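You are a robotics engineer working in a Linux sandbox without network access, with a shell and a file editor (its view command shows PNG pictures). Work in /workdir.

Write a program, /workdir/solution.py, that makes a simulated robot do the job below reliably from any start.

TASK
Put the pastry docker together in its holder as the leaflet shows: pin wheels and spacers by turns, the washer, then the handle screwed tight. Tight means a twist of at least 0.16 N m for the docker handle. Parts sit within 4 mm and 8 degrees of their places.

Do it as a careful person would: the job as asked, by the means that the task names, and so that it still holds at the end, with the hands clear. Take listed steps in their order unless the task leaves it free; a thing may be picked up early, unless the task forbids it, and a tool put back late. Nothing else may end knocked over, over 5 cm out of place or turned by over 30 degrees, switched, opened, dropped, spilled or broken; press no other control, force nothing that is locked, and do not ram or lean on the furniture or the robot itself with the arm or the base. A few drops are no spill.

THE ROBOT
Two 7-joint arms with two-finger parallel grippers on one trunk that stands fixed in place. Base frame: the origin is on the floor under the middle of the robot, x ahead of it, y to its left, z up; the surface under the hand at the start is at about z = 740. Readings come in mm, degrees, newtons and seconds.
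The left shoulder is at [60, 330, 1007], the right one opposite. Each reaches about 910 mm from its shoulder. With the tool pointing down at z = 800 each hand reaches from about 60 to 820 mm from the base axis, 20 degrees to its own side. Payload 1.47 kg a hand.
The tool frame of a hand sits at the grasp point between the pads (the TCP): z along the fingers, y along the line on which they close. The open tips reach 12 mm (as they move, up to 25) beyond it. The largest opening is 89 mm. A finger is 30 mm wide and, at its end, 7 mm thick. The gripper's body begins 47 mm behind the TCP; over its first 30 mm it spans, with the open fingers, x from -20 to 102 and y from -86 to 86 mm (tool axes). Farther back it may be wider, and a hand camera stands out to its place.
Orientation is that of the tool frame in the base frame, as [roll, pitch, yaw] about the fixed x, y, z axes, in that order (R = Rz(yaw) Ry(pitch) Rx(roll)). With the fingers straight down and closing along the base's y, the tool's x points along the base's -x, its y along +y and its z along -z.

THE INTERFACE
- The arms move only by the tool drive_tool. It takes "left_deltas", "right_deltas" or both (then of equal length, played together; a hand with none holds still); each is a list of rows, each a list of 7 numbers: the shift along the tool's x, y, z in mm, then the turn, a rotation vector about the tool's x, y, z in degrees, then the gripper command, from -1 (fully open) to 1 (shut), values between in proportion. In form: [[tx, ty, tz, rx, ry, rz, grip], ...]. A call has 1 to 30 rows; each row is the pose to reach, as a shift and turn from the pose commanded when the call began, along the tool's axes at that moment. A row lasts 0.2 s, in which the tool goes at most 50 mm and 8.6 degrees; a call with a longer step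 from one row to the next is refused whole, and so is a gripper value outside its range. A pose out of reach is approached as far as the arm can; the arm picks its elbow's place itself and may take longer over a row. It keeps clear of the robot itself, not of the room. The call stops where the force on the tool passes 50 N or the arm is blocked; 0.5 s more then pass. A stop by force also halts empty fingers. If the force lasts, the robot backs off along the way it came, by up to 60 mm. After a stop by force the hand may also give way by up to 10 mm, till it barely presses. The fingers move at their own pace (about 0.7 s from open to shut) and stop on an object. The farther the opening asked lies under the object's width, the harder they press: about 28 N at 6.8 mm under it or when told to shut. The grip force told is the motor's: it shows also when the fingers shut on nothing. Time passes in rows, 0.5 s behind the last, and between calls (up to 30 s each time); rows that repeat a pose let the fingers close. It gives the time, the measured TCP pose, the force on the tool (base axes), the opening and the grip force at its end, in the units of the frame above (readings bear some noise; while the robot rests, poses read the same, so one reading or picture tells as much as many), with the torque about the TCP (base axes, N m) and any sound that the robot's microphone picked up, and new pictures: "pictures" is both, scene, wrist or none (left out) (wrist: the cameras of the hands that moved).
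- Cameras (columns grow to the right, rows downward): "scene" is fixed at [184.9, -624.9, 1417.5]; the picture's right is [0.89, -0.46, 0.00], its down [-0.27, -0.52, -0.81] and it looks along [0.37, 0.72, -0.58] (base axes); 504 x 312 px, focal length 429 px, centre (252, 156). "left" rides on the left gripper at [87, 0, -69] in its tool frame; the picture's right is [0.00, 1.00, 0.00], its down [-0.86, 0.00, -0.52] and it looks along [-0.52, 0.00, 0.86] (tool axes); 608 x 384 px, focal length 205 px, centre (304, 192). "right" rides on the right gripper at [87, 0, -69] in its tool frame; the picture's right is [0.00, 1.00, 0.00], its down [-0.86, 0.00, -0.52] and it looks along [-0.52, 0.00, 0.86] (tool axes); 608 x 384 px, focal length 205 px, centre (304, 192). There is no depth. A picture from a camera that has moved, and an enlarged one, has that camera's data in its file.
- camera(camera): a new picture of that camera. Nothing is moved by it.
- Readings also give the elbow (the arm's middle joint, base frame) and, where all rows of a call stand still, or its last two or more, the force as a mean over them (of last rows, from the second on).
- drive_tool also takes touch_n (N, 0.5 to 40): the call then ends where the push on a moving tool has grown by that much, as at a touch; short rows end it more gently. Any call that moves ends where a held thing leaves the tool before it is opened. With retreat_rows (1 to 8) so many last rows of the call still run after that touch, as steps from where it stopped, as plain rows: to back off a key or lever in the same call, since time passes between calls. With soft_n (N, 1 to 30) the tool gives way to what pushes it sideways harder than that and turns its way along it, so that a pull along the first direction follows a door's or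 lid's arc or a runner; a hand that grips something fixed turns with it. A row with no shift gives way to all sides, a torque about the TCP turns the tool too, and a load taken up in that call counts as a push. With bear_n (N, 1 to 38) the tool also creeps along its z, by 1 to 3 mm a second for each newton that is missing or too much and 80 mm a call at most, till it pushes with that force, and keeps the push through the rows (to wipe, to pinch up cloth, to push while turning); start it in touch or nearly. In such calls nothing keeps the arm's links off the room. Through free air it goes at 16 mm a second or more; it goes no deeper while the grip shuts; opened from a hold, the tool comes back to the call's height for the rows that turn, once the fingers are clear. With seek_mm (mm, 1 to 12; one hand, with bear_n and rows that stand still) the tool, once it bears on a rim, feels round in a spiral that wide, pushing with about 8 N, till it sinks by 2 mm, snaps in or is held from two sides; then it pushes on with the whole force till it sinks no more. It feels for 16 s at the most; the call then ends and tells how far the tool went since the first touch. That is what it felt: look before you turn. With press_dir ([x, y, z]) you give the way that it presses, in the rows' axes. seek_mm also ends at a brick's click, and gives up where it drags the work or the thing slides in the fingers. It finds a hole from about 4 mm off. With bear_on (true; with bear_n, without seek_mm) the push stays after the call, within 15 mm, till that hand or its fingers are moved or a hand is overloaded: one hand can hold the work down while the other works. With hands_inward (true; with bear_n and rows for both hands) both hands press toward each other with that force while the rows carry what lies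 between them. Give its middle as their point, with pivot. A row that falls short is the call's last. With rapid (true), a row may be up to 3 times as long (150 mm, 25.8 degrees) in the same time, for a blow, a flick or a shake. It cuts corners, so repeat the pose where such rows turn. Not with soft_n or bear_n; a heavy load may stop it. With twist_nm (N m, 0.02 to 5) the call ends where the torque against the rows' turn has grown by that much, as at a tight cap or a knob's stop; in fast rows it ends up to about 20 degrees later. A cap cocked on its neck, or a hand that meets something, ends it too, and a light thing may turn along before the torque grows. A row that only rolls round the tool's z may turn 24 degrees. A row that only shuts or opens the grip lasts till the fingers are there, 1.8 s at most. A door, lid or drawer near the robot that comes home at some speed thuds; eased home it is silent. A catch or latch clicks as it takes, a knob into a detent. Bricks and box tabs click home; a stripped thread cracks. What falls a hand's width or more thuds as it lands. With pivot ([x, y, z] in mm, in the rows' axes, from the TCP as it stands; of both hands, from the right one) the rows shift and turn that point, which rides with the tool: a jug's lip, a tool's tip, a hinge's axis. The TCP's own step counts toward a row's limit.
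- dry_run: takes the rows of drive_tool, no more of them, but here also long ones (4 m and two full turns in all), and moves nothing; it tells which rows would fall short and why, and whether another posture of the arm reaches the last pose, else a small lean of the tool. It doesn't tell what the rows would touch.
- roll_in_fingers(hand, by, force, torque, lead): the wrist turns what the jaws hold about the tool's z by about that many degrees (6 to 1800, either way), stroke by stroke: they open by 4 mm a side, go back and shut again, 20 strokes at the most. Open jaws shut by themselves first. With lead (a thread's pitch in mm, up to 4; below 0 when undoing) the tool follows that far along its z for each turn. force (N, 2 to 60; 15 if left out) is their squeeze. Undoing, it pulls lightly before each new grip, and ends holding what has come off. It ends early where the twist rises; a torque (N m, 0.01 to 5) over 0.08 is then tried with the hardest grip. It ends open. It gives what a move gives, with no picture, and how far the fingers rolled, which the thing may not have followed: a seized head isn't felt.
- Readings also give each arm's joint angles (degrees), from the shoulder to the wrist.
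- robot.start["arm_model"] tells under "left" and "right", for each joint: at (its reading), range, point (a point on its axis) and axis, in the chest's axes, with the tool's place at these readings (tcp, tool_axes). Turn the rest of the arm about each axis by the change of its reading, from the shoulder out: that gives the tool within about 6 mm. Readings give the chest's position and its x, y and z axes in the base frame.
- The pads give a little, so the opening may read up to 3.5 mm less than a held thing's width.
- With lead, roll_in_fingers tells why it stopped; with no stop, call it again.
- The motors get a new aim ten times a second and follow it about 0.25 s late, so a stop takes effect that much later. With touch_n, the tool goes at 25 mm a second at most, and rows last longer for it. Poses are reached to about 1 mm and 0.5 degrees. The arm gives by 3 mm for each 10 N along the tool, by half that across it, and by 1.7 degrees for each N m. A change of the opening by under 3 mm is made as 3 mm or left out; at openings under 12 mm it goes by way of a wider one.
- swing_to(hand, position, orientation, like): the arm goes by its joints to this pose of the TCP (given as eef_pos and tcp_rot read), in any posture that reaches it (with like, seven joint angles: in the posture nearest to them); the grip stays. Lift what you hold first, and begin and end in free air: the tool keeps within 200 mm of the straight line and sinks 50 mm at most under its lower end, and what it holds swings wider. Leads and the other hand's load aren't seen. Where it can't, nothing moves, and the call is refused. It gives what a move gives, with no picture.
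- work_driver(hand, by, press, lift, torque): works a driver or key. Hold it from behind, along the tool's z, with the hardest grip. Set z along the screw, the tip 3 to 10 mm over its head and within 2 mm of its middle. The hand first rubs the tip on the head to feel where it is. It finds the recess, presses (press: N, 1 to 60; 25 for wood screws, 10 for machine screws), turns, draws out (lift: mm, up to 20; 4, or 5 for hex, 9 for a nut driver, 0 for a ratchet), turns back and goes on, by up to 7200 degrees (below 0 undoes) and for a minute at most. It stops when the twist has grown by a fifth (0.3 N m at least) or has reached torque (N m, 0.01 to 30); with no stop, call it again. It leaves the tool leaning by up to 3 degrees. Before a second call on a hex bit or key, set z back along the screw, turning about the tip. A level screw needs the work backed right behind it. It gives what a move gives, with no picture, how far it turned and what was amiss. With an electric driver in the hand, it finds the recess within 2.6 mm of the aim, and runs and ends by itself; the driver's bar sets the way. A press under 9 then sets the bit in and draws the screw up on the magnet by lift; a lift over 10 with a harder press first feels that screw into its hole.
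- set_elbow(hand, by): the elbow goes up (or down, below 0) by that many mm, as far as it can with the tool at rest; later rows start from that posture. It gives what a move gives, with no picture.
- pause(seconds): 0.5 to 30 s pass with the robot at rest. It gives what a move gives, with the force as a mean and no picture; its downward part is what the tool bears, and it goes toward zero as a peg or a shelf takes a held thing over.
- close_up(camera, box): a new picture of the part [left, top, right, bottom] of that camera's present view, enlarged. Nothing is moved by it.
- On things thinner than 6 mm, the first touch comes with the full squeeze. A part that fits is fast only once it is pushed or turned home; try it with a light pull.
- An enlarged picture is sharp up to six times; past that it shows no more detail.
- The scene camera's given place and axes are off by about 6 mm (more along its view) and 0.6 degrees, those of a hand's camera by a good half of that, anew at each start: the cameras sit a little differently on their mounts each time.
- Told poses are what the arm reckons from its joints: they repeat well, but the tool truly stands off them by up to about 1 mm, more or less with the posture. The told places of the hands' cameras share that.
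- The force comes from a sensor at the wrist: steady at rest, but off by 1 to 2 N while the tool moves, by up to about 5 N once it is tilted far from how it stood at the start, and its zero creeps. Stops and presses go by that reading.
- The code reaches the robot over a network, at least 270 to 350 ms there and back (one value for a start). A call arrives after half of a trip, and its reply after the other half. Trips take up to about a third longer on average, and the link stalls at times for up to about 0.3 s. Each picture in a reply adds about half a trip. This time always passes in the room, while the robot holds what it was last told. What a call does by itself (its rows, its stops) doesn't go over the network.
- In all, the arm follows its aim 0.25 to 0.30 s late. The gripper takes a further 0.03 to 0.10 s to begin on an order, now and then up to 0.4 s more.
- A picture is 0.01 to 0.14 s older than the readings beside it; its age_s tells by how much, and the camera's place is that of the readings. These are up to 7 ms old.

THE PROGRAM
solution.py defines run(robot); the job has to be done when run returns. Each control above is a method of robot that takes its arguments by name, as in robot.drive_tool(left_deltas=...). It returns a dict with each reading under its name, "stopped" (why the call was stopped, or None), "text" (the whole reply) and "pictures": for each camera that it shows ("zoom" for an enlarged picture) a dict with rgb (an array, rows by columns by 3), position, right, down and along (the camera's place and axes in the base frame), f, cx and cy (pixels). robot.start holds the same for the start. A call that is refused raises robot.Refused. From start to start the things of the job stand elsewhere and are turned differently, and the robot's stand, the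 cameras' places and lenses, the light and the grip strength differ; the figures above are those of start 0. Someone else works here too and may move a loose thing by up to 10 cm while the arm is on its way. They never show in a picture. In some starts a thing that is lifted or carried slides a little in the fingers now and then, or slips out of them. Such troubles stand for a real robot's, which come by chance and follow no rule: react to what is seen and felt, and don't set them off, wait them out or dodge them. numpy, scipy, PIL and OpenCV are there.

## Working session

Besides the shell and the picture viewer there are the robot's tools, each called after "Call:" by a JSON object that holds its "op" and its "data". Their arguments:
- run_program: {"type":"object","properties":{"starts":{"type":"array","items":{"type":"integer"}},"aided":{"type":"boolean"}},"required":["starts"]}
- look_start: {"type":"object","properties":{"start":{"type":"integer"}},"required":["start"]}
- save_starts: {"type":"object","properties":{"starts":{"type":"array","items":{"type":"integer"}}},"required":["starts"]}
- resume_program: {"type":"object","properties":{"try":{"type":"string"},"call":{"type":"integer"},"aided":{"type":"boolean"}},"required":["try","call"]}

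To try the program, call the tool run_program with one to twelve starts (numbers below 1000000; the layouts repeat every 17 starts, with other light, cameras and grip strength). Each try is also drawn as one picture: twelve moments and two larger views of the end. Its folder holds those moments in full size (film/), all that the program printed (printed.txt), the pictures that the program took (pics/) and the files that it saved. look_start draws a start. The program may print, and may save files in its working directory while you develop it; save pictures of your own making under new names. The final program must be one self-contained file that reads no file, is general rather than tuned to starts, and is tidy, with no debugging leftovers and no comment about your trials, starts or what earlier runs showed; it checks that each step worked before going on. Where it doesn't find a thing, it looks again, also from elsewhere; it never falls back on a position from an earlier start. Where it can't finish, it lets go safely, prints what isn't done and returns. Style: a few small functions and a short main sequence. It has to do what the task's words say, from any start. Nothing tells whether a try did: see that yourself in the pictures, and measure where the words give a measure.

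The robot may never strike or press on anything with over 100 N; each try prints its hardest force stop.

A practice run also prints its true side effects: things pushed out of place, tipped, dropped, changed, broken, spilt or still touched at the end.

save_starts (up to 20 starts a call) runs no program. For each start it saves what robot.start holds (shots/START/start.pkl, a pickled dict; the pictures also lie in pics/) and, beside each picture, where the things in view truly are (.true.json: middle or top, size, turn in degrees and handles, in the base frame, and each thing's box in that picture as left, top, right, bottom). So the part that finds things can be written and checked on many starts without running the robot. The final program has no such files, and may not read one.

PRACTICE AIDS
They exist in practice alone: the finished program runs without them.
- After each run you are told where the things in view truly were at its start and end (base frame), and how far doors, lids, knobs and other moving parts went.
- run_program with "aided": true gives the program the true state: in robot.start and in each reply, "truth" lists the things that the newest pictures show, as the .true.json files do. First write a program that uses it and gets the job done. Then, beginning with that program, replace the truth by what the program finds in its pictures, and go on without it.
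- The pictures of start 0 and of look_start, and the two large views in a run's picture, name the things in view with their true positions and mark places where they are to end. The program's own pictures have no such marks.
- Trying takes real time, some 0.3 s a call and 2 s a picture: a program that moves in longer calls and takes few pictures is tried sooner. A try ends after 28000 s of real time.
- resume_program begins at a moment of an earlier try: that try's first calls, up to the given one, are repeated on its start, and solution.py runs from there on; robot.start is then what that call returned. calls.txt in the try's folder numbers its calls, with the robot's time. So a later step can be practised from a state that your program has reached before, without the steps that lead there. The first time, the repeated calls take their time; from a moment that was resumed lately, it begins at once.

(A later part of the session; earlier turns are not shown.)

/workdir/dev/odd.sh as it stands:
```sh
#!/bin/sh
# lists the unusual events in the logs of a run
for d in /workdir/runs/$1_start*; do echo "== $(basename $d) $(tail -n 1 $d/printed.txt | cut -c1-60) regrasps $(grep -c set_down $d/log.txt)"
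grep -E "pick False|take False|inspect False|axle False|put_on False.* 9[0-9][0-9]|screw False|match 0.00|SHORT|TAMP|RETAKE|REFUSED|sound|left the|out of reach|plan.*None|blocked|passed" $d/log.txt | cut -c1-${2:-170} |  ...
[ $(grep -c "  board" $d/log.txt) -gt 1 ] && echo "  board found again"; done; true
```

```bash
cd /workdir && dev/odd.sh 012 190; echo; sed -n '/RING 8/,$p' runs/012_start67/log.txt | cut -c1-230 | head -50; ls runs/012_start67/dbg | tail -32 | tr '\n' ' '
```

```text
== 012_start51 The pastry docker is put together and its handle is tight. regrasps 2
== 012_start53 The pastry docker is put together and its handle is tight. regrasps 1
== 012_start54 The pastry docker is put together and its handle is tight. regrasps 1
== 012_start56 The pastry docker is put together and its handle is tight. regrasps 2
== 012_start60 The pastry docker is put together and its handle is tight. regrasps 2
== 012_start63 The pastry docker is put together and its handle is tight. regrasps 0
== 012_start65 The pastry docker is put together and its handle is tight. regrasps 2
== 012_start67 Not finished: no pin wheel was found within reach. Still to  regrasps 0
[162 272s]     drive_tool left [571.9, -0.5, 967.8] gap 0.0 ['heard: thud', 'stopped in row 5 (left hand): the held thing left the tool; the commanded pose is now the measured one']
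[162 272s]   put_on False [571.9  -0.5 967.8]
[165 275s]   on_axle False pin wheel [589.7 -15.1 885.5] tilt 6.9 az 163 match 0.14 err [-0.3  4.9 13.5] truetilt 0
[216 355s]   plan left None
[216 355s]   plan right None
[221 360s]   plan left None
[221 360s]   plan right None
[226 366s]   plan left None
== 012_start75 The pastry docker is put together and its handle is tight. regrasps 2
== 012_start78 The pastry docker is put together and its handle is tight. regrasps 2
== 012_start83 The pastry docker is put together and its handle is tight. regrasps 2
== 012_start89 The pastry docker is put together and its handle is tight. regrasps 1

[213 354s] RING 8 spacer cpu 56
[216 355s]   recognise pin wheel [561.1  37.9 766. ] -> pin wheel [560.7  35.2 762.1] tilt 0.0 az 0 match 0.46 err [0.7 1.2 2.1] truetilt 0
[216 355s]   pegs 29 [613.8  10.6 766. ]
[216 355s]   plan left None
[216 355s]   plan right None
[221 360s]   recognise pin wheel [561.1  37.9 766. ] -> pin wheel [560.6  35.3 762.2] tilt 0.0 az 0 match 0.48 err [0.6 1.3 2.2] truetilt 0
[221 360s]   pegs 26 [613.8  10.5 766. ]
[221 360s]   plan left None
[221 360s]   plan right None
[226 366s]   recognise pin wheel [559.1  35.9 766. ] -> pin wheel [559.6  34.5 762.3] tilt 0.0 az 0 match 0.51 err [-0.4  0.5  2.3] truetilt 0
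[226 366s]   plan left None
[226 366s]   plan right None
[231 375s]   recognise pin wheel [560.1  38.9 766. ] -> pin wheel [560.3  34.  760.8] tilt 0.7 az 109 match 0.43 err [0.3 0.  0.8] truetilt 0
[231 375s]   pegs 69 [601.4  44.8 766. ]
[231 375s]   plan left None
[231 375s]   plan right None
[236 382s]   recognise pin wheel [562.1  37.9 766. ] -> pin wheel [560.8  35.4 762.1] tilt 0.0 az 0 match 0.48 err [0.8 1.4 2.1] truetilt 0
[236 382s]   plan left None
[236 382s]   plan right None
[241 390s]   recognise pin wheel [558.1  37.9 766. ] -> pin wheel [559.4  35.4 762.7] tilt 0.4 az 141 match 0.47 err [-0.6  1.4  2.7] truetilt 0
[241 390s]   pegs 4 [587.3  89.3 766. ]
[241 390s]   plan left (120, 16, 6)
[246 405s]     drive_tool left [554.9, 43.7, 777.4] gap 68.8 ['stopped in row 10 (left hand): the force on the tool changed by as much as was asked; the commanded pose now l']
[247 406s]   take True [554.2  43.6 780.4] gap 55.7 pin wheel [559.1  34.6 760.7] tilt 0.4 az 141 match 0.42 err [-0.9  0.6  0.7] truetilt 0
[248 409s]   pick True gap 55.7
[249 411s]     drive_tool left [553.9, 43.8, 974.9] gap 14.0 ['heard: thud', 'stopped in row 5 (left hand): the held thing left the tool; the commanded pose is now the measured one']
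[249 411s]   put_on False [553.9  43.8 974.9]
[252 414s]   on_axle False pin wheel [590.7 -14.  905.1] tilt 8.6 az 172 match 0.13 err [ 0.7  6.  14.1] truetilt 0
[258 420s]   recognise pin wheel [564.1  37.9 766. ] -> pin wheel [563.8  35.8 761.9] tilt 0.0 az 0 match 0.50 err [-0.2  1.8  1.9] truetilt 0
[258 420s]   pegs 30 [614.   10.3 766. ]
[258 420s]   plan left None
[258 420s]   plan right None
[263 426s]   recognise pin wheel [564.1  37.9 766. ] -> pin wheel [563.6  36.1 762.2] tilt 0.0 az -116 match 0.48 err [-0.4  2.1  2.2] truetilt 0
[263 426s]   pegs 31 [613.8  10.5 766. ]
[263 426s]   plan left None
[263 426s]   plan right None
[268 433s]   recognise pin wheel [562.1  36.9 766. ] -> pin wheel [563.2  35.3 762.2] tilt 0.0 az -92 match 0.50 err [-0.8  1.3  2.2] truetilt 0
[268 433s]   pegs 13 [611.5   9.4 766. ]
[268 433s]   plan left None
[268 433s]   plan right None
[273 442s]   recognise pin wheel [563.1  40.9 766. ] -> pin wheel [563.7  37.  762.5] tilt 0.0 az 0 match 0.43 err [-0.3  3.   2.5] truetilt 0
[273 442s]   pegs 63 [595.   64.1 766. ]
[273 442s]   plan left None
[273 442s]   plan right None
[278 449s]   recognise pin wheel [565.1  38.9 766. ] -> pin wheel [564.1  35.9 762. ] tilt 0.0 az -55 match 0.47 err [0.1 1.9 2. ] truetilt 0
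[278 449s]   pegs 35 [615.8  10.4 766. ]
[278 449s]   plan left None
[278 449s]   plan right None
[283 458s]   recognise pin wheel [561.1  37.9 766. ] -> pin wheel [562.3  35.8 762.8] tilt 0.5 az 123 match 0.48 err [-1.7  1.8  2.8] truetilt 0
[283 458s]   pegs 11 [584.8  89.3 766. ]
223_look_right.pkl 225_look_left.pkl 226_rec.pkl 228_look_right.pkl 230_look_left.pkl 231_rec.pkl 233_look_right.pkl 235_look_left.pkl 236_rec.pkl 238_look_right.pkl 240_look_left.pkl 241_rec.pkl 247_pre.pkl 252_seat.pkl 255_look_right.pkl 257_look_left.pkl 258_rec.pkl 260_look_right.pkl 262_look_left.pkl 263_rec.pkl 265_look_right.pkl 267_look_left.pkl 268_rec.pkl 270_look_right.pkl 272_look_left.pkl 273_rec.pkl 275_look_right.pkl 277_look_left.pkl 278_rec.pkl 280_look_right.pkl 282_look_left.pkl 283_rec.pkl 
```

```bash
cd /workdir; wc -l dev/p1_vision.py dev/p2_hand.py dev/p3_job.py dev/tail.py; cat dev/p1_vision.py
```

```text
  358 dev/p1_vision.py
  182 dev/p2_hand.py
  375 dev/p3_job.py
  120 dev/tail.py
 1035 total
"""Puts the pastry docker together: pin wheels and spacers by turns, the washer, then the handle.

Things are found by colour and pattern in the hand cameras and then located by fitting their
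outlines to close-ups. Lengths are in mm and angles in degrees, in the base frame unless noted.
"""
from collections import namedtuple

import cv2
import numpy as np
from scipy.signal import fftconvolve
from scipy.spatial.transform import Rotation, Slerp

# A turned part: its outer profile and visible rims as (radius, height), and the least match that counts.
Shape = namedtuple("Shape", "name radius length profile rims bore pins least")
Thing = namedtuple("Thing", "shape centre turn match")

WHEEL = Shape("pin wheel", 28.5, 10, [(20, -5), (21, -4), (21, 4), (20, 5)],
              [(21, -4), (21, 4), (17.5, 5), (11, 5), (6.5, 5), (5.5, 4)], 5.5, 18, 0.26)
SPACER = Shape("spacer", 12, 10, [(11.4, -5), (12, -4.4), (12, 4.4), (11.4, 5)],
               [(r, s * h) for r, h in ((12, 4.4), (11.4, 5), (6.5, 5), (5.5, 4)) for s in (-1, 1)], 5.5, 0, 0.4)
WASHER = Shape("washer", 15, 2, [(14.6, -1), (15, -0.6), (15, 0.6), (14.6, 1)],
               [(15, -0.6), (15, 0.6), (14.6, 1), (5.9, 1), (5.5, 0.6), (5.5, -0.6)], 5.5, 0, 0.35)
HANDLE = Shape("handle", 14.5, 73,
               [(12.8, -36.5), (12.8, -24), (12.3, -23.5), (14.4, -2), (14.4, 23.5), (11, 33), (4, 36.5)],
               [(12.8, -36.5), (12.3, -23.5), (11, 33)], 0, 0, 0.42)
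COLLAR = Shape("collar", 13, 8, [(13, -4), (13, 4)], [(13, 4)], 0, 0, 0.25)
RINGS = [WHEEL, SPACER] * 4 + [WHEEL, WASHER]

# Colours as (log red / green, log blue / green), relative to the board's.
COLOURS = {"board": (0, 0), "grey": (0.37, 0.24), "handle": (0.6, -0.12), "washer": (0.58, -0.65), "spacer": (0, 0.68)}
BOARD_GREEN = np.array([-0.35, -0.27])
TABLE_TOP = 740.0
BOARD_TOP = TABLE_TOP + 15
COLLAR_TOP = BOARD_TOP + 72
AXLE_TOP = BOARD_TOP + 177
THREAD_PITCH = 1.25
TIGHT_NM = 0.26
TRAVEL_HEIGHT = AXLE_TOP + 43
UP = np.array([0.0, 0.0, 1.0])


# ---------------------------------------------------------------- geometry

def unit(v):
    return v / np.maximum(np.linalg.norm(v, axis=-1, keepdims=True), 1e-9)


def polar(radius, angle, height=0.0):
    angle = np.radians(angle)
    return np.stack(np.broadcast_arrays(radius * np.cos(angle), radius * np.sin(angle), height), -1)


def azimuth(v):
    return np.degrees(np.arctan2(v[1], v[0]))


def wrap(angle):
    return (angle + 180) % 360 - 180


def between(a, b):
    return np.degrees(np.arccos(np.clip(unit(a) @ unit(b), -1, 1)))


def turned(axis, angle):
    return Rotation.from_euler(axis, angle, degrees=True).as_matrix()


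def aligning(source, target):
    """The smallest rotation that takes one direction to another."""
    return Rotation.align_vectors([target], [source])[0].as_matrix()


def strokes_along(points, step):
    """A polyline cut into short strokes."""
    pieces = []
    for a, b in zip(points[:-1], points[1:]):
        marks = np.linspace(a, b, max(1, round(np.linalg.norm(np.subtract(b, a)) / step)) + 1)
        pieces.append(np.stack([marks[:-1], marks[1:]], 1))
    return np.concatenate(pieces)


def outline(shape, eye):
    """The edges of a shape that show from an eye, as strokes, both in the shape's own frame."""
    strokes = []
    for radius, height in shape.rims:
        rim = polar(radius, np.linspace(0, 360, max(20, int(2.5 * radius))), height)
        strokes.append(np.stack([rim[:-1], rim[1:]], 1))
    for (r0, h0), (r1, h1) in zip(shape.profile[:-1], shape.profile[1:]):
        graze = (r0 + (eye[2] - h0) * (r1 - r0) / (h1 - h0)) / max(np.hypot(*eye[:2]), 1e-6)
        if abs(graze) < 1 and h1 - h0 > 0.9:
            for angle in azimuth(eye) + np.degrees(np.arccos(graze)) * np.array([-1, 1]):
                strokes.append(strokes_along([polar(r0, angle, h0), polar(r1, angle, h1)], 1.8))
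    for pin in polar(1.0, np.linspace(0, 360, shape.pins, endpoint=False)):
        wide = unit(np.cross(pin, eye))
        corners = [22 * pin - 2.7 * wide, 28.8 * pin - 1.3 * wide, 28.8 * pin + 1.3 * wide, 22 * pin + 2.7 * wide]
        strokes.append(strokes_along(corners, 3))
    strokes = np.concatenate(strokes)
    middles = strokes.mean(1)
    sight = middles + np.geomspace(0.5, 80, 24)[:, None, None] * unit(eye - middles)
    off_axis = np.hypot(sight[..., 0], sight[..., 1])
    radii, heights = np.transpose(shape.profile)
    solid = (off_axis < np.interp(sight[..., 2], heights, radii, 0, 0) - 0.15) & (off_axis >= 1.03 * shape.bore)
    return strokes[~solid.any(0)]


def stack_top(stack):
    return COLLAR_TOP + 0.99 * sum(shape.length for shape in stack)


def axle_shape(stack):
    """What shows of the axle above a stack of rings, with the topmost of them; its origin is the tip."""
    below, top = ([COLLAR] + stack)[-1], stack_top(stack) - AXLE_TOP
    profile, rims = ([(r, h + top - below.length / 2) for r, h in pairs] for pairs in (below.profile, below.rims))
    shaft = [(5, top + 0.1), (5, -13.5), (3.8, -12), (3.8, -1), (3, 0)]
    return Shape("axle", 5, -top, profile + shaft, rims + shaft[:2] + shaft[-1:], 0, 0, 0.25)


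def finger_outline(gap):
    """The edges of both fingers as the hand's camera sees them, in the tool frame."""
    lines = [([(12, 0, 10.4), (-12, 0, 10.4)], 1.5), ([(-13.8, 0, 8.5), (-13.8, 0, -24)], 1.5),
             ([(15, 3, 10.9), (15, 7.4, 10.9)], 0.5), ([(15, 7.75, 10.2), (15, 8.05, -4.5)], 1.5),
             ([(15, 9, -7), (15, 9.4, -20)], 1.5)]
    finger = np.concatenate([strokes_along(*line) for line in lines]) + [0, gap / 2, 0]
    return np.concatenate([finger, finger * [1, -1, 1]])


def surface(thing):
    """Points on a thing's outer wall."""
    shape = thing.shape
    heights = np.linspace(-shape.length / 2, shape.length / 2, max(2, shape.length // 5))
    radii = np.interp(heights, *np.transpose(shape.profile)[::-1]) + (7.5 if shape.pins else 0)
    return polar(radii[:, None], np.arange(0, 360, 15), heights[:, None]).reshape(-1, 3) @ thing.turn.T + thing.centre


# ---------------------------------------------------------------- pictures

class View:
    """A picture together with its camera."""

    def __init__(self, picture, shift=0.0, green=BOARD_GREEN):
        self.light = np.log(picture["rgb"].astype(np.float32) + 10)
        self.eye = np.asarray(picture["position"], float) + shift
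        self.axes = np.array([picture["right"], picture["down"], picture["along"]], float)
        self.focal = picture["f"]
        self.middle = np.array([picture["cx"], picture["cy"]]) - 0.5
        self.green = green
        self.blurred = {}

    def pixel(self, points):
        local = (points - self.eye) @ self.axes.T
        return local[..., :2] / np.maximum(local[..., 2:], 1.0) * self.focal + self.middle

    def scale(self, point):
        """Pixels per mm at a point."""
        return self.focal / max((point - self.eye) @ self.axes[2], 1.0)

    def at_height(self, point, height):
        """Where the line of sight through a point crosses a level."""
        return self.eye + (point - self.eye) * (height - self.eye[2]) / (point[..., 2:] - self.eye[2])

    def sample(self, layer, points):
        return cv2.remap(layer, np.float32(self.pixel(points)), None, cv2.INTER_LINEAR)

    def hue(self):
        light = cv2.GaussianBlur(self.light, (0, 0), 0.8)
        return light[..., ::2] - light[..., 1:2]

    def colour(self, name):
        """1 where the picture is nearest to the named colour, else 0."""
        hue = self.hue() - np.float32(self.green)
        distances = [np.sum((hue - np.float32(colour)) ** 2, 2) for colour in COLOURS.values()]
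        return np.float32(np.argmin(distances, 0) == list(COLOURS).index(name))

    def ridges(self):
        """Edges thinned to lines: their strength, and their direction as a doubled angle."""
        light = cv2.GaussianBlur(np.log(np.exp(self.light) + 10), (0, 0), 1.3)
        slope = cv2.Sobel(light, -1, 1, 0, scale=0.125) + 1j * cv2.Sobel(light, -1, 0, 1, scale=0.125)
        doubled = (slope ** 2).sum(2)
        steep, across = np.float32(np.sqrt(np.abs(doubled))), np.exp(0.5j * np.angle(doubled))
        rows, columns = np.indices(steep.shape)
        sides = [cv2.remap(steep, np.float32(columns + s * across.real), np.float32(rows + s * across.imag),
                           cv2.INTER_LINEAR) for s in (-1, 1)]
        noise = 0.012 + 2 * np.median(steep)
        lines = -across ** 2 * (steep >= np.maximum(*sides)) * steep ** 2 / (steep ** 2 + noise ** 2)
        return np.float32(np.dstack([lines.real, lines.imag]))

    def edges(self, blur):
        """The edge lines, widened to about that many pixels."""
        blur = 2 ** (round(2 * np.log2(max(blur, 1.0))) / 2)
        if not self.blurred:
            self.blurred[0] = self.ridges()
        if blur not in self.blurred:
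            wide = cv2.GaussianBlur(self.blurred[0], (0, 0), blur) * np.float32(2.5 * blur)
            self.blurred[blur] = wide / np.maximum(np.linalg.norm(wide, axis=2, keepdims=True), 1)
        return self.blurred[blur]

    def match(self, strokes, blur):
        """For each set of strokes, the share that lies along edges of the picture."""
        ends = np.float32(self.pixel(strokes))
        dx, dy = np.moveaxis(ends[:, :, 1] - ends[:, :, 0], -1, 0)
        seen = cv2.remap(self.edges(blur), (ends[:, :, 0] + ends[:, :, 1]) / 2, None, cv2.INTER_LINEAR)
        return np.mean((seen[..., 0] * (dx * dx - dy * dy) + seen[..., 1] * 2 * dx * dy) / (dx * dx + dy * dy + 1e-9), 1)


def fit(model, views, centre, turn, spread, twists):
    """Searches round a pose for the one whose strokes best match the views: (centre, turn, match).

    The rows of spread are the shifts to expect; twists holds the turns to expect about the model's axes.
    """
    random = np.random.default_rng(0)
    scatter = np.diag(np.r_[0, 0, 0, np.radians(twists) ** 2])
    scatter[:3, :3] = np.transpose(spread) @ spread
    weights = np.log(26 / np.arange(1, 26)) / np.log(26 / np.arange(1, 26)).sum()
    for step in range(15):
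        tries = random.multivariate_normal(np.zeros(6), scatter, 2500 if step < 2 else 350, check_valid="ignore")
        tries[0] = 0
        turns = turn @ Rotation.from_rotvec(tries[:, 3:]).as_matrix()
        matches = 0
        for view in views:
            strokes = model(turn.T @ (view.eye - centre)).reshape(-1, 3) @ turns.transpose(0, 2, 1)
            strokes = (strokes + (centre + tries[:, :3])[:, None]).reshape(len(tries), -1, 2, 3)
            matches = matches + view.match(strokes, view.scale(centre) * max(1.3 * 0.8 ** step, 0.25)) / len(views)
        best = tries[np.argsort(-matches)[:25]]
        move = best[0] if step < 2 else weights @ best
        scatter = 0.25 * scatter + 0.75 * (best - move).T @ ((best - move) * weights[:, None])
        centre, turn = centre + move[:3], turn @ Rotation.from_rotvec(move[3:]).as_matrix()
    return centre, turn, float(matches.max())


def refit(view, thing, shift, tilt):
    """A thing's pose as a view shows it, from a guess that is good to about that shift and tilt."""
    shape = thing.shape
    sight = aligning(UP, unit(thing.centre - view.eye)).T
    spread = sight * [[shift], [shift], [1.7 * shift]]
    pose = fit(lambda eye: outline(shape, eye), [view], thing.centre, thing.turn, spread, [tilt, tilt, 8 * bool(shape.pins)])
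    return Thing(shape, *pose)


def locate(view, thing):
    """A thing's pose from a close guess; it counts as leaning otherwise only if that matches clearly better."""
    fits = [refit(view, thing, *doubt) for doubt in ((3, 0), (2.5, 4), (6, 12))]
    return max(fits, key=lambda seen: seen.match - min(between(seen.turn[:, 2], thing.turn[:, 2]), 5) / 70)


def believable(thing):
    return thing.match > thing.shape.least


def lean(thing):
    """The angle between a thing's axis and the vertical, whichever end is up."""
    return 90 - abs(90 - between(thing.turn[:, 2], UP))


def level_grid(centre, reach, height):
    """Points 1 mm apart on a level square."""
    steps = np.arange(-reach, reach + 1.0)
    return np.dstack(np.broadcast_arrays(centre[0] + steps[:, None], centre[1] + steps, height))


def board_corners(views):
    """The corners of the green board's top, or None if the views don't show it."""
    grid = level_grid([600, 0], 600, BOARD_TOP)
    green = np.uint8(np.max([view.sample(view.colour("board"), grid) for view in views], 0) > 0.5)
    count, labels, stats, _ = cv2.connectedComponentsWithStats(cv2.morphologyEx(green, cv2.MORPH_OPEN, np.ones((9, 9))))
    if count < 2 or stats[1:, cv2.CC_STAT_AREA].max() < 30000:
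        return None
    points = grid[labels == 1 + np.argmax(stats[1:, cv2.CC_STAT_AREA])][:, :2]
    return cv2.boxPoints(cv2.minAreaRect(np.float32(points)))


def inside(corners, point):
    """How far a point lies within the board's outline; negative outside."""
    return cv2.pointPolygonTest(corners, (float(point[0]), float(point[1])), True)


def likeness(view, shape, grid):
    """How much each place of a level grid looks like the middle of such a part; over 1 is a likely one."""
    if not shape.pins:
        return cv2.GaussianBlur(view.sample(view.colour(shape.name), grid), (0, 0), 0.7 * shape.radius) / 0.2
    around = level_grid([0, 0], 30, 0)[..., :2] @ [1, 1j]
    band = np.exp(-0.5 * ((np.abs(around) - 25) / 2.5) ** 2)
    light = view.sample(view.light[..., 0], grid)
    pins = np.abs(fftconvolve(light, band * np.exp(1j * shape.pins * np.angle(around)) / band.sum(), "same"))
    fine = (light - cv2.GaussianBlur(light, (0, 0), 3)) ** 2
    contrast = np.sqrt(np.abs(fftconvolve(fine, band / band.sum(), "same")))
    return cv2.GaussianBlur(pins / (contrast + 0.02), (0, 0), 2) / 0.23


def sightings(view, shape, centre, reach):
    """The places near the centre where the view seems to show such a part, the likeliest first."""
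    grid = level_grid(centre, reach, BOARD_TOP + 11)
    like = np.float32(likeness(view, shape, grid))
    size = 2 * int(0.8 * shape.radius) + 1
    peaks = (like >= cv2.dilate(like, np.ones((size, size)))) & (like > 1)
    found = []
    for value, point in sorted(zip(like[peaks], grid[peaks]), key=lambda peak: -peak[0]):
        if all(np.linalg.norm(point - other) > 1.5 * shape.radius for other in found):
            found.append(point)
    return found


def guesses(view, shape, point):
    """The ways in which a part seen near that point may be lying, the likeliest first."""
    if shape is not HANDLE:
        on_edge = [aligning(UP, polar(1, angle)) for angle in range(0, 180, 30)] if shape is SPACER else []
        return [Thing(shape, point, turn, 0) for turn in [np.eye(3)] + on_edge]
    grid = level_grid(point, 55, BOARD_TOP + shape.radius)
    wood = grid[view.sample(view.colour("handle"), grid) > 0.5]
    if len(wood) < 200:
        return []
    middle, along = wood.mean(0), np.linalg.eigh(np.cov(wood.T))[1][:, -1]
    lying = [Thing(shape, middle - 6 * tail, aligning(UP, tail), 0) for tail in (along, -along)]
    return lying + [Thing(shape, view.at_height(middle, BOARD_TOP + 46) - 9.5 * UP, np.eye(3), 0)]


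def merit(view, thing):
    """A thing's match, less if it neither stands nor lies, more if the handle's wooden end is where wood shows."""
    score = thing.match - min(lean(thing), 90 - lean(thing), 20) / 150
    if thing.shape is not HANDLE:
        return score
    ends = thing.centre + np.array([-33, -30, -27, 27, 30, 33]).reshape(2, 3, 1) * thing.turn[:, 2]
    ferrule, tail = view.sample(view.colour("handle"), ends).mean(1)
    return score + 0.12 * (tail - ferrule)


def plausible(view, thing):
    """Whether a thing can be resting like that; a leaning handle seen end-on is just some round patch."""
    end_on = thing.shape is HANDLE and lean(thing) > 10 and abs(thing.turn[:, 2] @ unit(thing.centre - view.eye)) > 0.93
    return believable(thing) and not end_on and TABLE_TOP - 14 < surface(thing)[:, 2].min() < BOARD_TOP + 28


def recognise(view, shape, point):
    """The part that a close-up shows near that point, or None."""
    fits = []
    for guess in guesses(view, shape, point):
        fits += [refit(view, guess, 4, doubt) for doubt in (0, 10)]
        if shape is not HANDLE and max(thing.match for thing in fits) > 1.4 * shape.least:
            break
    return max((thing for thing in fits if plausible(view, thing)), key=lambda thing: merit(view, thing), default=None)


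def pegs(view, thing):
    """Points on the board's pegs round a thing: the green places where edges run in more than one direction."""
    grid = level_grid(view.at_height(thing.centre, BOARD_TOP + 7), 55, BOARD_TOP + 7)
    light = view.sample(cv2.GaussianBlur(view.light[..., 1], (0, 0), 0.5 * view.scale(thing.centre)), grid)
    down, across = np.gradient(light) * cv2.erode(np.uint8(view.sample(view.colour("board"), grid) > 0.5), np.ones((3, 3)))
    a, b, c = (cv2.GaussianBlur(term, (0, 0), 2) for term in (down ** 2, across ** 2, down * across))
    points = grid[(a + b - np.hypot(a - b, 2 * c)) / 2 > 0.058 ** 2]
    beside = np.linalg.norm(points - grid[55, 55], axis=1) > thing.shape.radius + (8 if thing.shape.pins else 2)
    return points[beside] + 4 * UP


def roughness(view, grid):
    """Near 0 where a level grid lies on bare board; higher at pegs, parts and beyond the board."""
    light = view.sample(view.light[..., 1], grid)
    relief = np.abs(cv2.GaussianBlur(light, (0, 0), 1.2) - cv2.GaussianBlur(light, (0, 0), 4))
    return np.minimum(relief + 1 - view.sample(view.colour("board"), grid), 0.15)
```

```bash
cd /workdir; cat dev/p2_hand.py
```

```text
# ---------------------------------------------------------------- hands

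def pointing(heading, tilt=0.0):
    """The tool's orientation with the fingers down and the camera toward a heading; a tilt lowers the camera."""
    return turned("z", heading - 180) @ turned("y", 180 - tilt)


def fingertip(gap):
    """How far the fingertips reach beyond the grasp point."""
    return np.interp(gap, [0, 24, 49, 62, 76, 89], [24.5, 25.5, 23.3, 20.9, 17.1, 12.3])


def opening(shape):
    return 2 * shape.radius + 12


def clearance(points, place, turn, shape):
    """The least distance of the points from the room that a hand needs to come in and take such a part."""
    local = (points - place) @ turn
    local[:, 1] = np.abs(local[:, 1])
    gap = opening(shape)
    boxes = np.array([[(-15, shape.radius, -380), (15, gap / 2 + 9, fingertip(gap))],
                      [(-20, shape.radius, -380), (20, gap / 2 + 38, fingertip(gap) - 34)],
                      [(-22, -1, -380), (104, 62 + 0.3 * gap, -47)],
                      [(-65, -1, -380), (104, 62 + 0.3 * gap, -80)]])
    return np.maximum(boxes[:, :1] - local, local - boxes[:, 1:]).max(2).min(initial=100)


class Hand:
    """One arm with its gripper and camera, and the part that it holds (in the tool frame)."""

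    def __init__(self, robot, side):
        self.robot, self.side = robot, side
        self.out = np.array([0.0, 1.0 if side == "left" else -1.0, 0.0])
        self.shoulder = np.array([60, 0, 1007]) + 330 * self.out
        self.home = np.array([420, 0, 1080]) + 300 * self.out
        self.square = pointing(azimuth(self.out))
        self.grip, self.held = -1.0, None
        self.mount, self.green = np.zeros(3), BOARD_GREEN
        self.read(robot.start)
        self.lens = View(robot.start["pictures"][side])
        self.lens.eye, self.lens.axes = (self.lens.eye - self.place) @ self.turn, self.lens.axes @ self.turn

    def read(self, reply):
        self.place = np.array(reply[self.side + "_eef_pos"])
        self.turn = Rotation.from_euler("xyz", reply[self.side + "_tcp_rot"], degrees=True).as_matrix()
        self.gap = reply[self.side + "_finger_gap"]
        self.stopped = reply.get("stopped")

    def drive(self, rows, **options):
        rows = [[float(value) for value in (*row, self.grip)] for row in rows]
        self.read(self.robot.drive_tool(**{self.side + "_deltas": rows}, **options))

    def heading(self, place, turn):
        """The camera's heading, counted so that the wrist never has to roll past its stop."""
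        arm = azimuth(place - self.shoulder)
        return arm + wrap(azimuth(turn[:, 1]) + 90 - arm)

    def strain(self, place, turn):
        """For the arm's length and the wrist's roll: 0 at a pose well within their limits, 1 at them."""
        wrist = place - 247 * turn[:, 2] - self.shoulder
        length = np.hypot(np.hypot(*wrist[:2]) - 76, wrist[2])
        roll = abs(self.heading(place, turn) - azimuth(wrist))
        return max(0, (length - 620) / 22), max(0, (roll - 135) / 25)

    def overhead(self, place, turn):
        """The point at travel height above a place, drawn in toward the shoulder where the arm is too short."""
        top = np.r_[place[:2], TRAVEL_HEIGHT]
        while self.strain(top, turn)[0] > 0.7:
            top = top + 5 * unit((self.shoulder - top) * [1, 1, 0])
        return top

    def go(self, place, turn=None, step=40, **options):
        """Moves the tool along a straight line, unless it has lost what it held; True if it got there."""
        if self.held and not self.holds():
            return False
        turn = self.turn if turn is None else turn
        first, last = self.heading(self.place, self.turn), self.heading(place, turn)
        leans = Rotation.from_matrix([turned("z", -first) @ self.turn, turned("z", -last) @ turn])
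        angle = np.hypot(last - first, np.degrees((leans[0].inv() * leans[1]).magnitude()))
        shares = np.linspace(0, 1, 2 + int(max(np.linalg.norm(place - self.place) / step, angle / 7)))[1:]
        path = [(self.place + share * (place - self.place), turned("z", first + share * (last - first)) @ lean)
                for share, lean in zip(shares, Slerp([0, 1], leans)(shares).as_matrix())]
        while path:
            leg, path = path[:24], path[24:]
            turns = Rotation.from_matrix([self.turn.T @ pose[1] for pose in leg]).as_rotvec(degrees=True)
            self.drive(np.c_[[(pose[0] - self.place) @ self.turn for pose in leg], turns], **options)
            astray = np.degrees(Rotation.from_matrix(self.turn.T @ leg[-1][1]).magnitude())
            if self.stopped or np.linalg.norm(leg[-1][0] - self.place) > 5 or astray > 1.5:
                return False
        return True

    def travel(self, place, turn):
        """Goes up, across above everything and down again; True if it got there."""
        if self.place[2] < TRAVEL_HEIGHT - 15:
            self.go(self.overhead(self.place, self.turn))
        if self.place[2] < TRAVEL_HEIGHT - 20:
            return False
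        if place[2] < TRAVEL_HEIGHT - 15:
            self.go(self.overhead(place, turn), turn)
            if self.stopped or between(self.turn[:, 0], turn[:, 0]) > 5:
                return False
        return self.go(place, turn, step=35)

    def unfold(self):
        """Swings home, into the posture with the elbow up and the camera outward."""
        angles = Rotation.from_matrix(self.square).as_euler("xyz", degrees=True)
        try:
            self.read(self.robot.swing_to(hand=self.side, position=self.home.tolist(), orientation=angles.tolist(),
                                          like=[10, 5, 0, 100, 0, 75, 95]))
        except self.robot.Refused:
            self.travel(self.home, self.square)

    def spread(self, gap=89):
        """Sets the opening that the empty fingers go to during the next move."""
        self.grip, self.held = max(-1.0, 1 - gap / 44.4), None

    def open(self, gap):
        self.spread(gap)
        self.drive([[0] * 6])

    def take(self, thing):
        """Shuts the fingers on a thing; True if they hold it."""
        self.grip = 1.0
        self.drive([[0] * 6])
        centre, turn = (thing.centre - self.place) @ self.turn, self.turn.T @ thing.turn
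        if thing.shape is not HANDLE and turn[2, 2] > 0:
            turn = turn @ turned("x", 180)
        self.held = Thing(thing.shape, centre * [1, 0, 1], aligning(turn[:, 2], turn[:, 2] * [1, 0, 1]) @ turn, 0)
        return self.holds()

    def holds(self):
        return self.held is not None and abs(self.gap + 1 - 2 * self.held.shape.radius) < 5

    def skew(self):
        """How far the held part's top end points away from the wrist."""
        return between(self.held.turn[:, 2], -UP)

    def carried(self):
        """The held part in the base frame."""
        return self.held._replace(centre=self.place + self.turn @ self.held.centre, turn=self.turn @ self.held.turn)

    def carrying(self, centre, axis=UP, near=None):
        """The tool's pose, turned little from a given orientation, that brings the held part to a centre and axis."""
        near = self.square if near is None else near
        turn = aligning(near @ self.held.turn[:, 2], axis) @ near
        return centre - turn @ self.held.centre, turn

    def look(self):
        return View(self.robot.camera(camera=self.side)["pictures"][self.side], self.turn @ self.mount, self.green)

    def zoom(self, box):
        picture = self.robot.close_up(camera=self.side, box=[int(edge) for edge in box])["pictures"]["zoom"]
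        return View(picture, self.turn @ self.mount, self.green)

    def close_up(self, points, margin):
        """An enlarged view that takes in some points and a margin round them."""
        local = (np.atleast_2d(points) - self.place) @ self.turn - self.mount
        pixels, frame = self.lens.pixel(local), np.array(self.lens.light.shape[1::-1])
        extent = np.ptp(pixels, axis=0) + 2.4 * margin * self.lens.scale(local.mean(0))
        size = np.clip((extent / frame).max(), 1 / 6, 0.99) * frame
        corner = np.clip((pixels.min(0) + pixels.max(0) - size) / 2, 0, frame - size)
        return self.zoom([*corner, *(corner + size)])

    def calibrate(self):
        """Learns where the camera really sits from its picture of the open fingers; True if they showed clearly."""
        view = self.zoom(np.tile(self.lens.light.shape[1::-1], 2) * [0.25, 0.5, 0.75, 1])
        centre, _, match = fit(lambda eye: finger_outline(self.gap), [view], self.place, self.turn, 4 * np.eye(3), [0, 0, 0])
        if match > 0.5:
            self.mount = self.mount + (self.place - centre) @ self.turn
        return match > 0.5

    def inspect(self):
        """Measures how the held part sits in the fingers; False if it is gone."""
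        if not self.holds():
            return False
        seen = locate(self.close_up(surface(self.carried()), 10), self.carried())
        if believable(seen):
            self.held = seen._replace(centre=(seen.centre - self.place) @ self.turn, turn=self.turn.T @ seen.turn)
        return True
```

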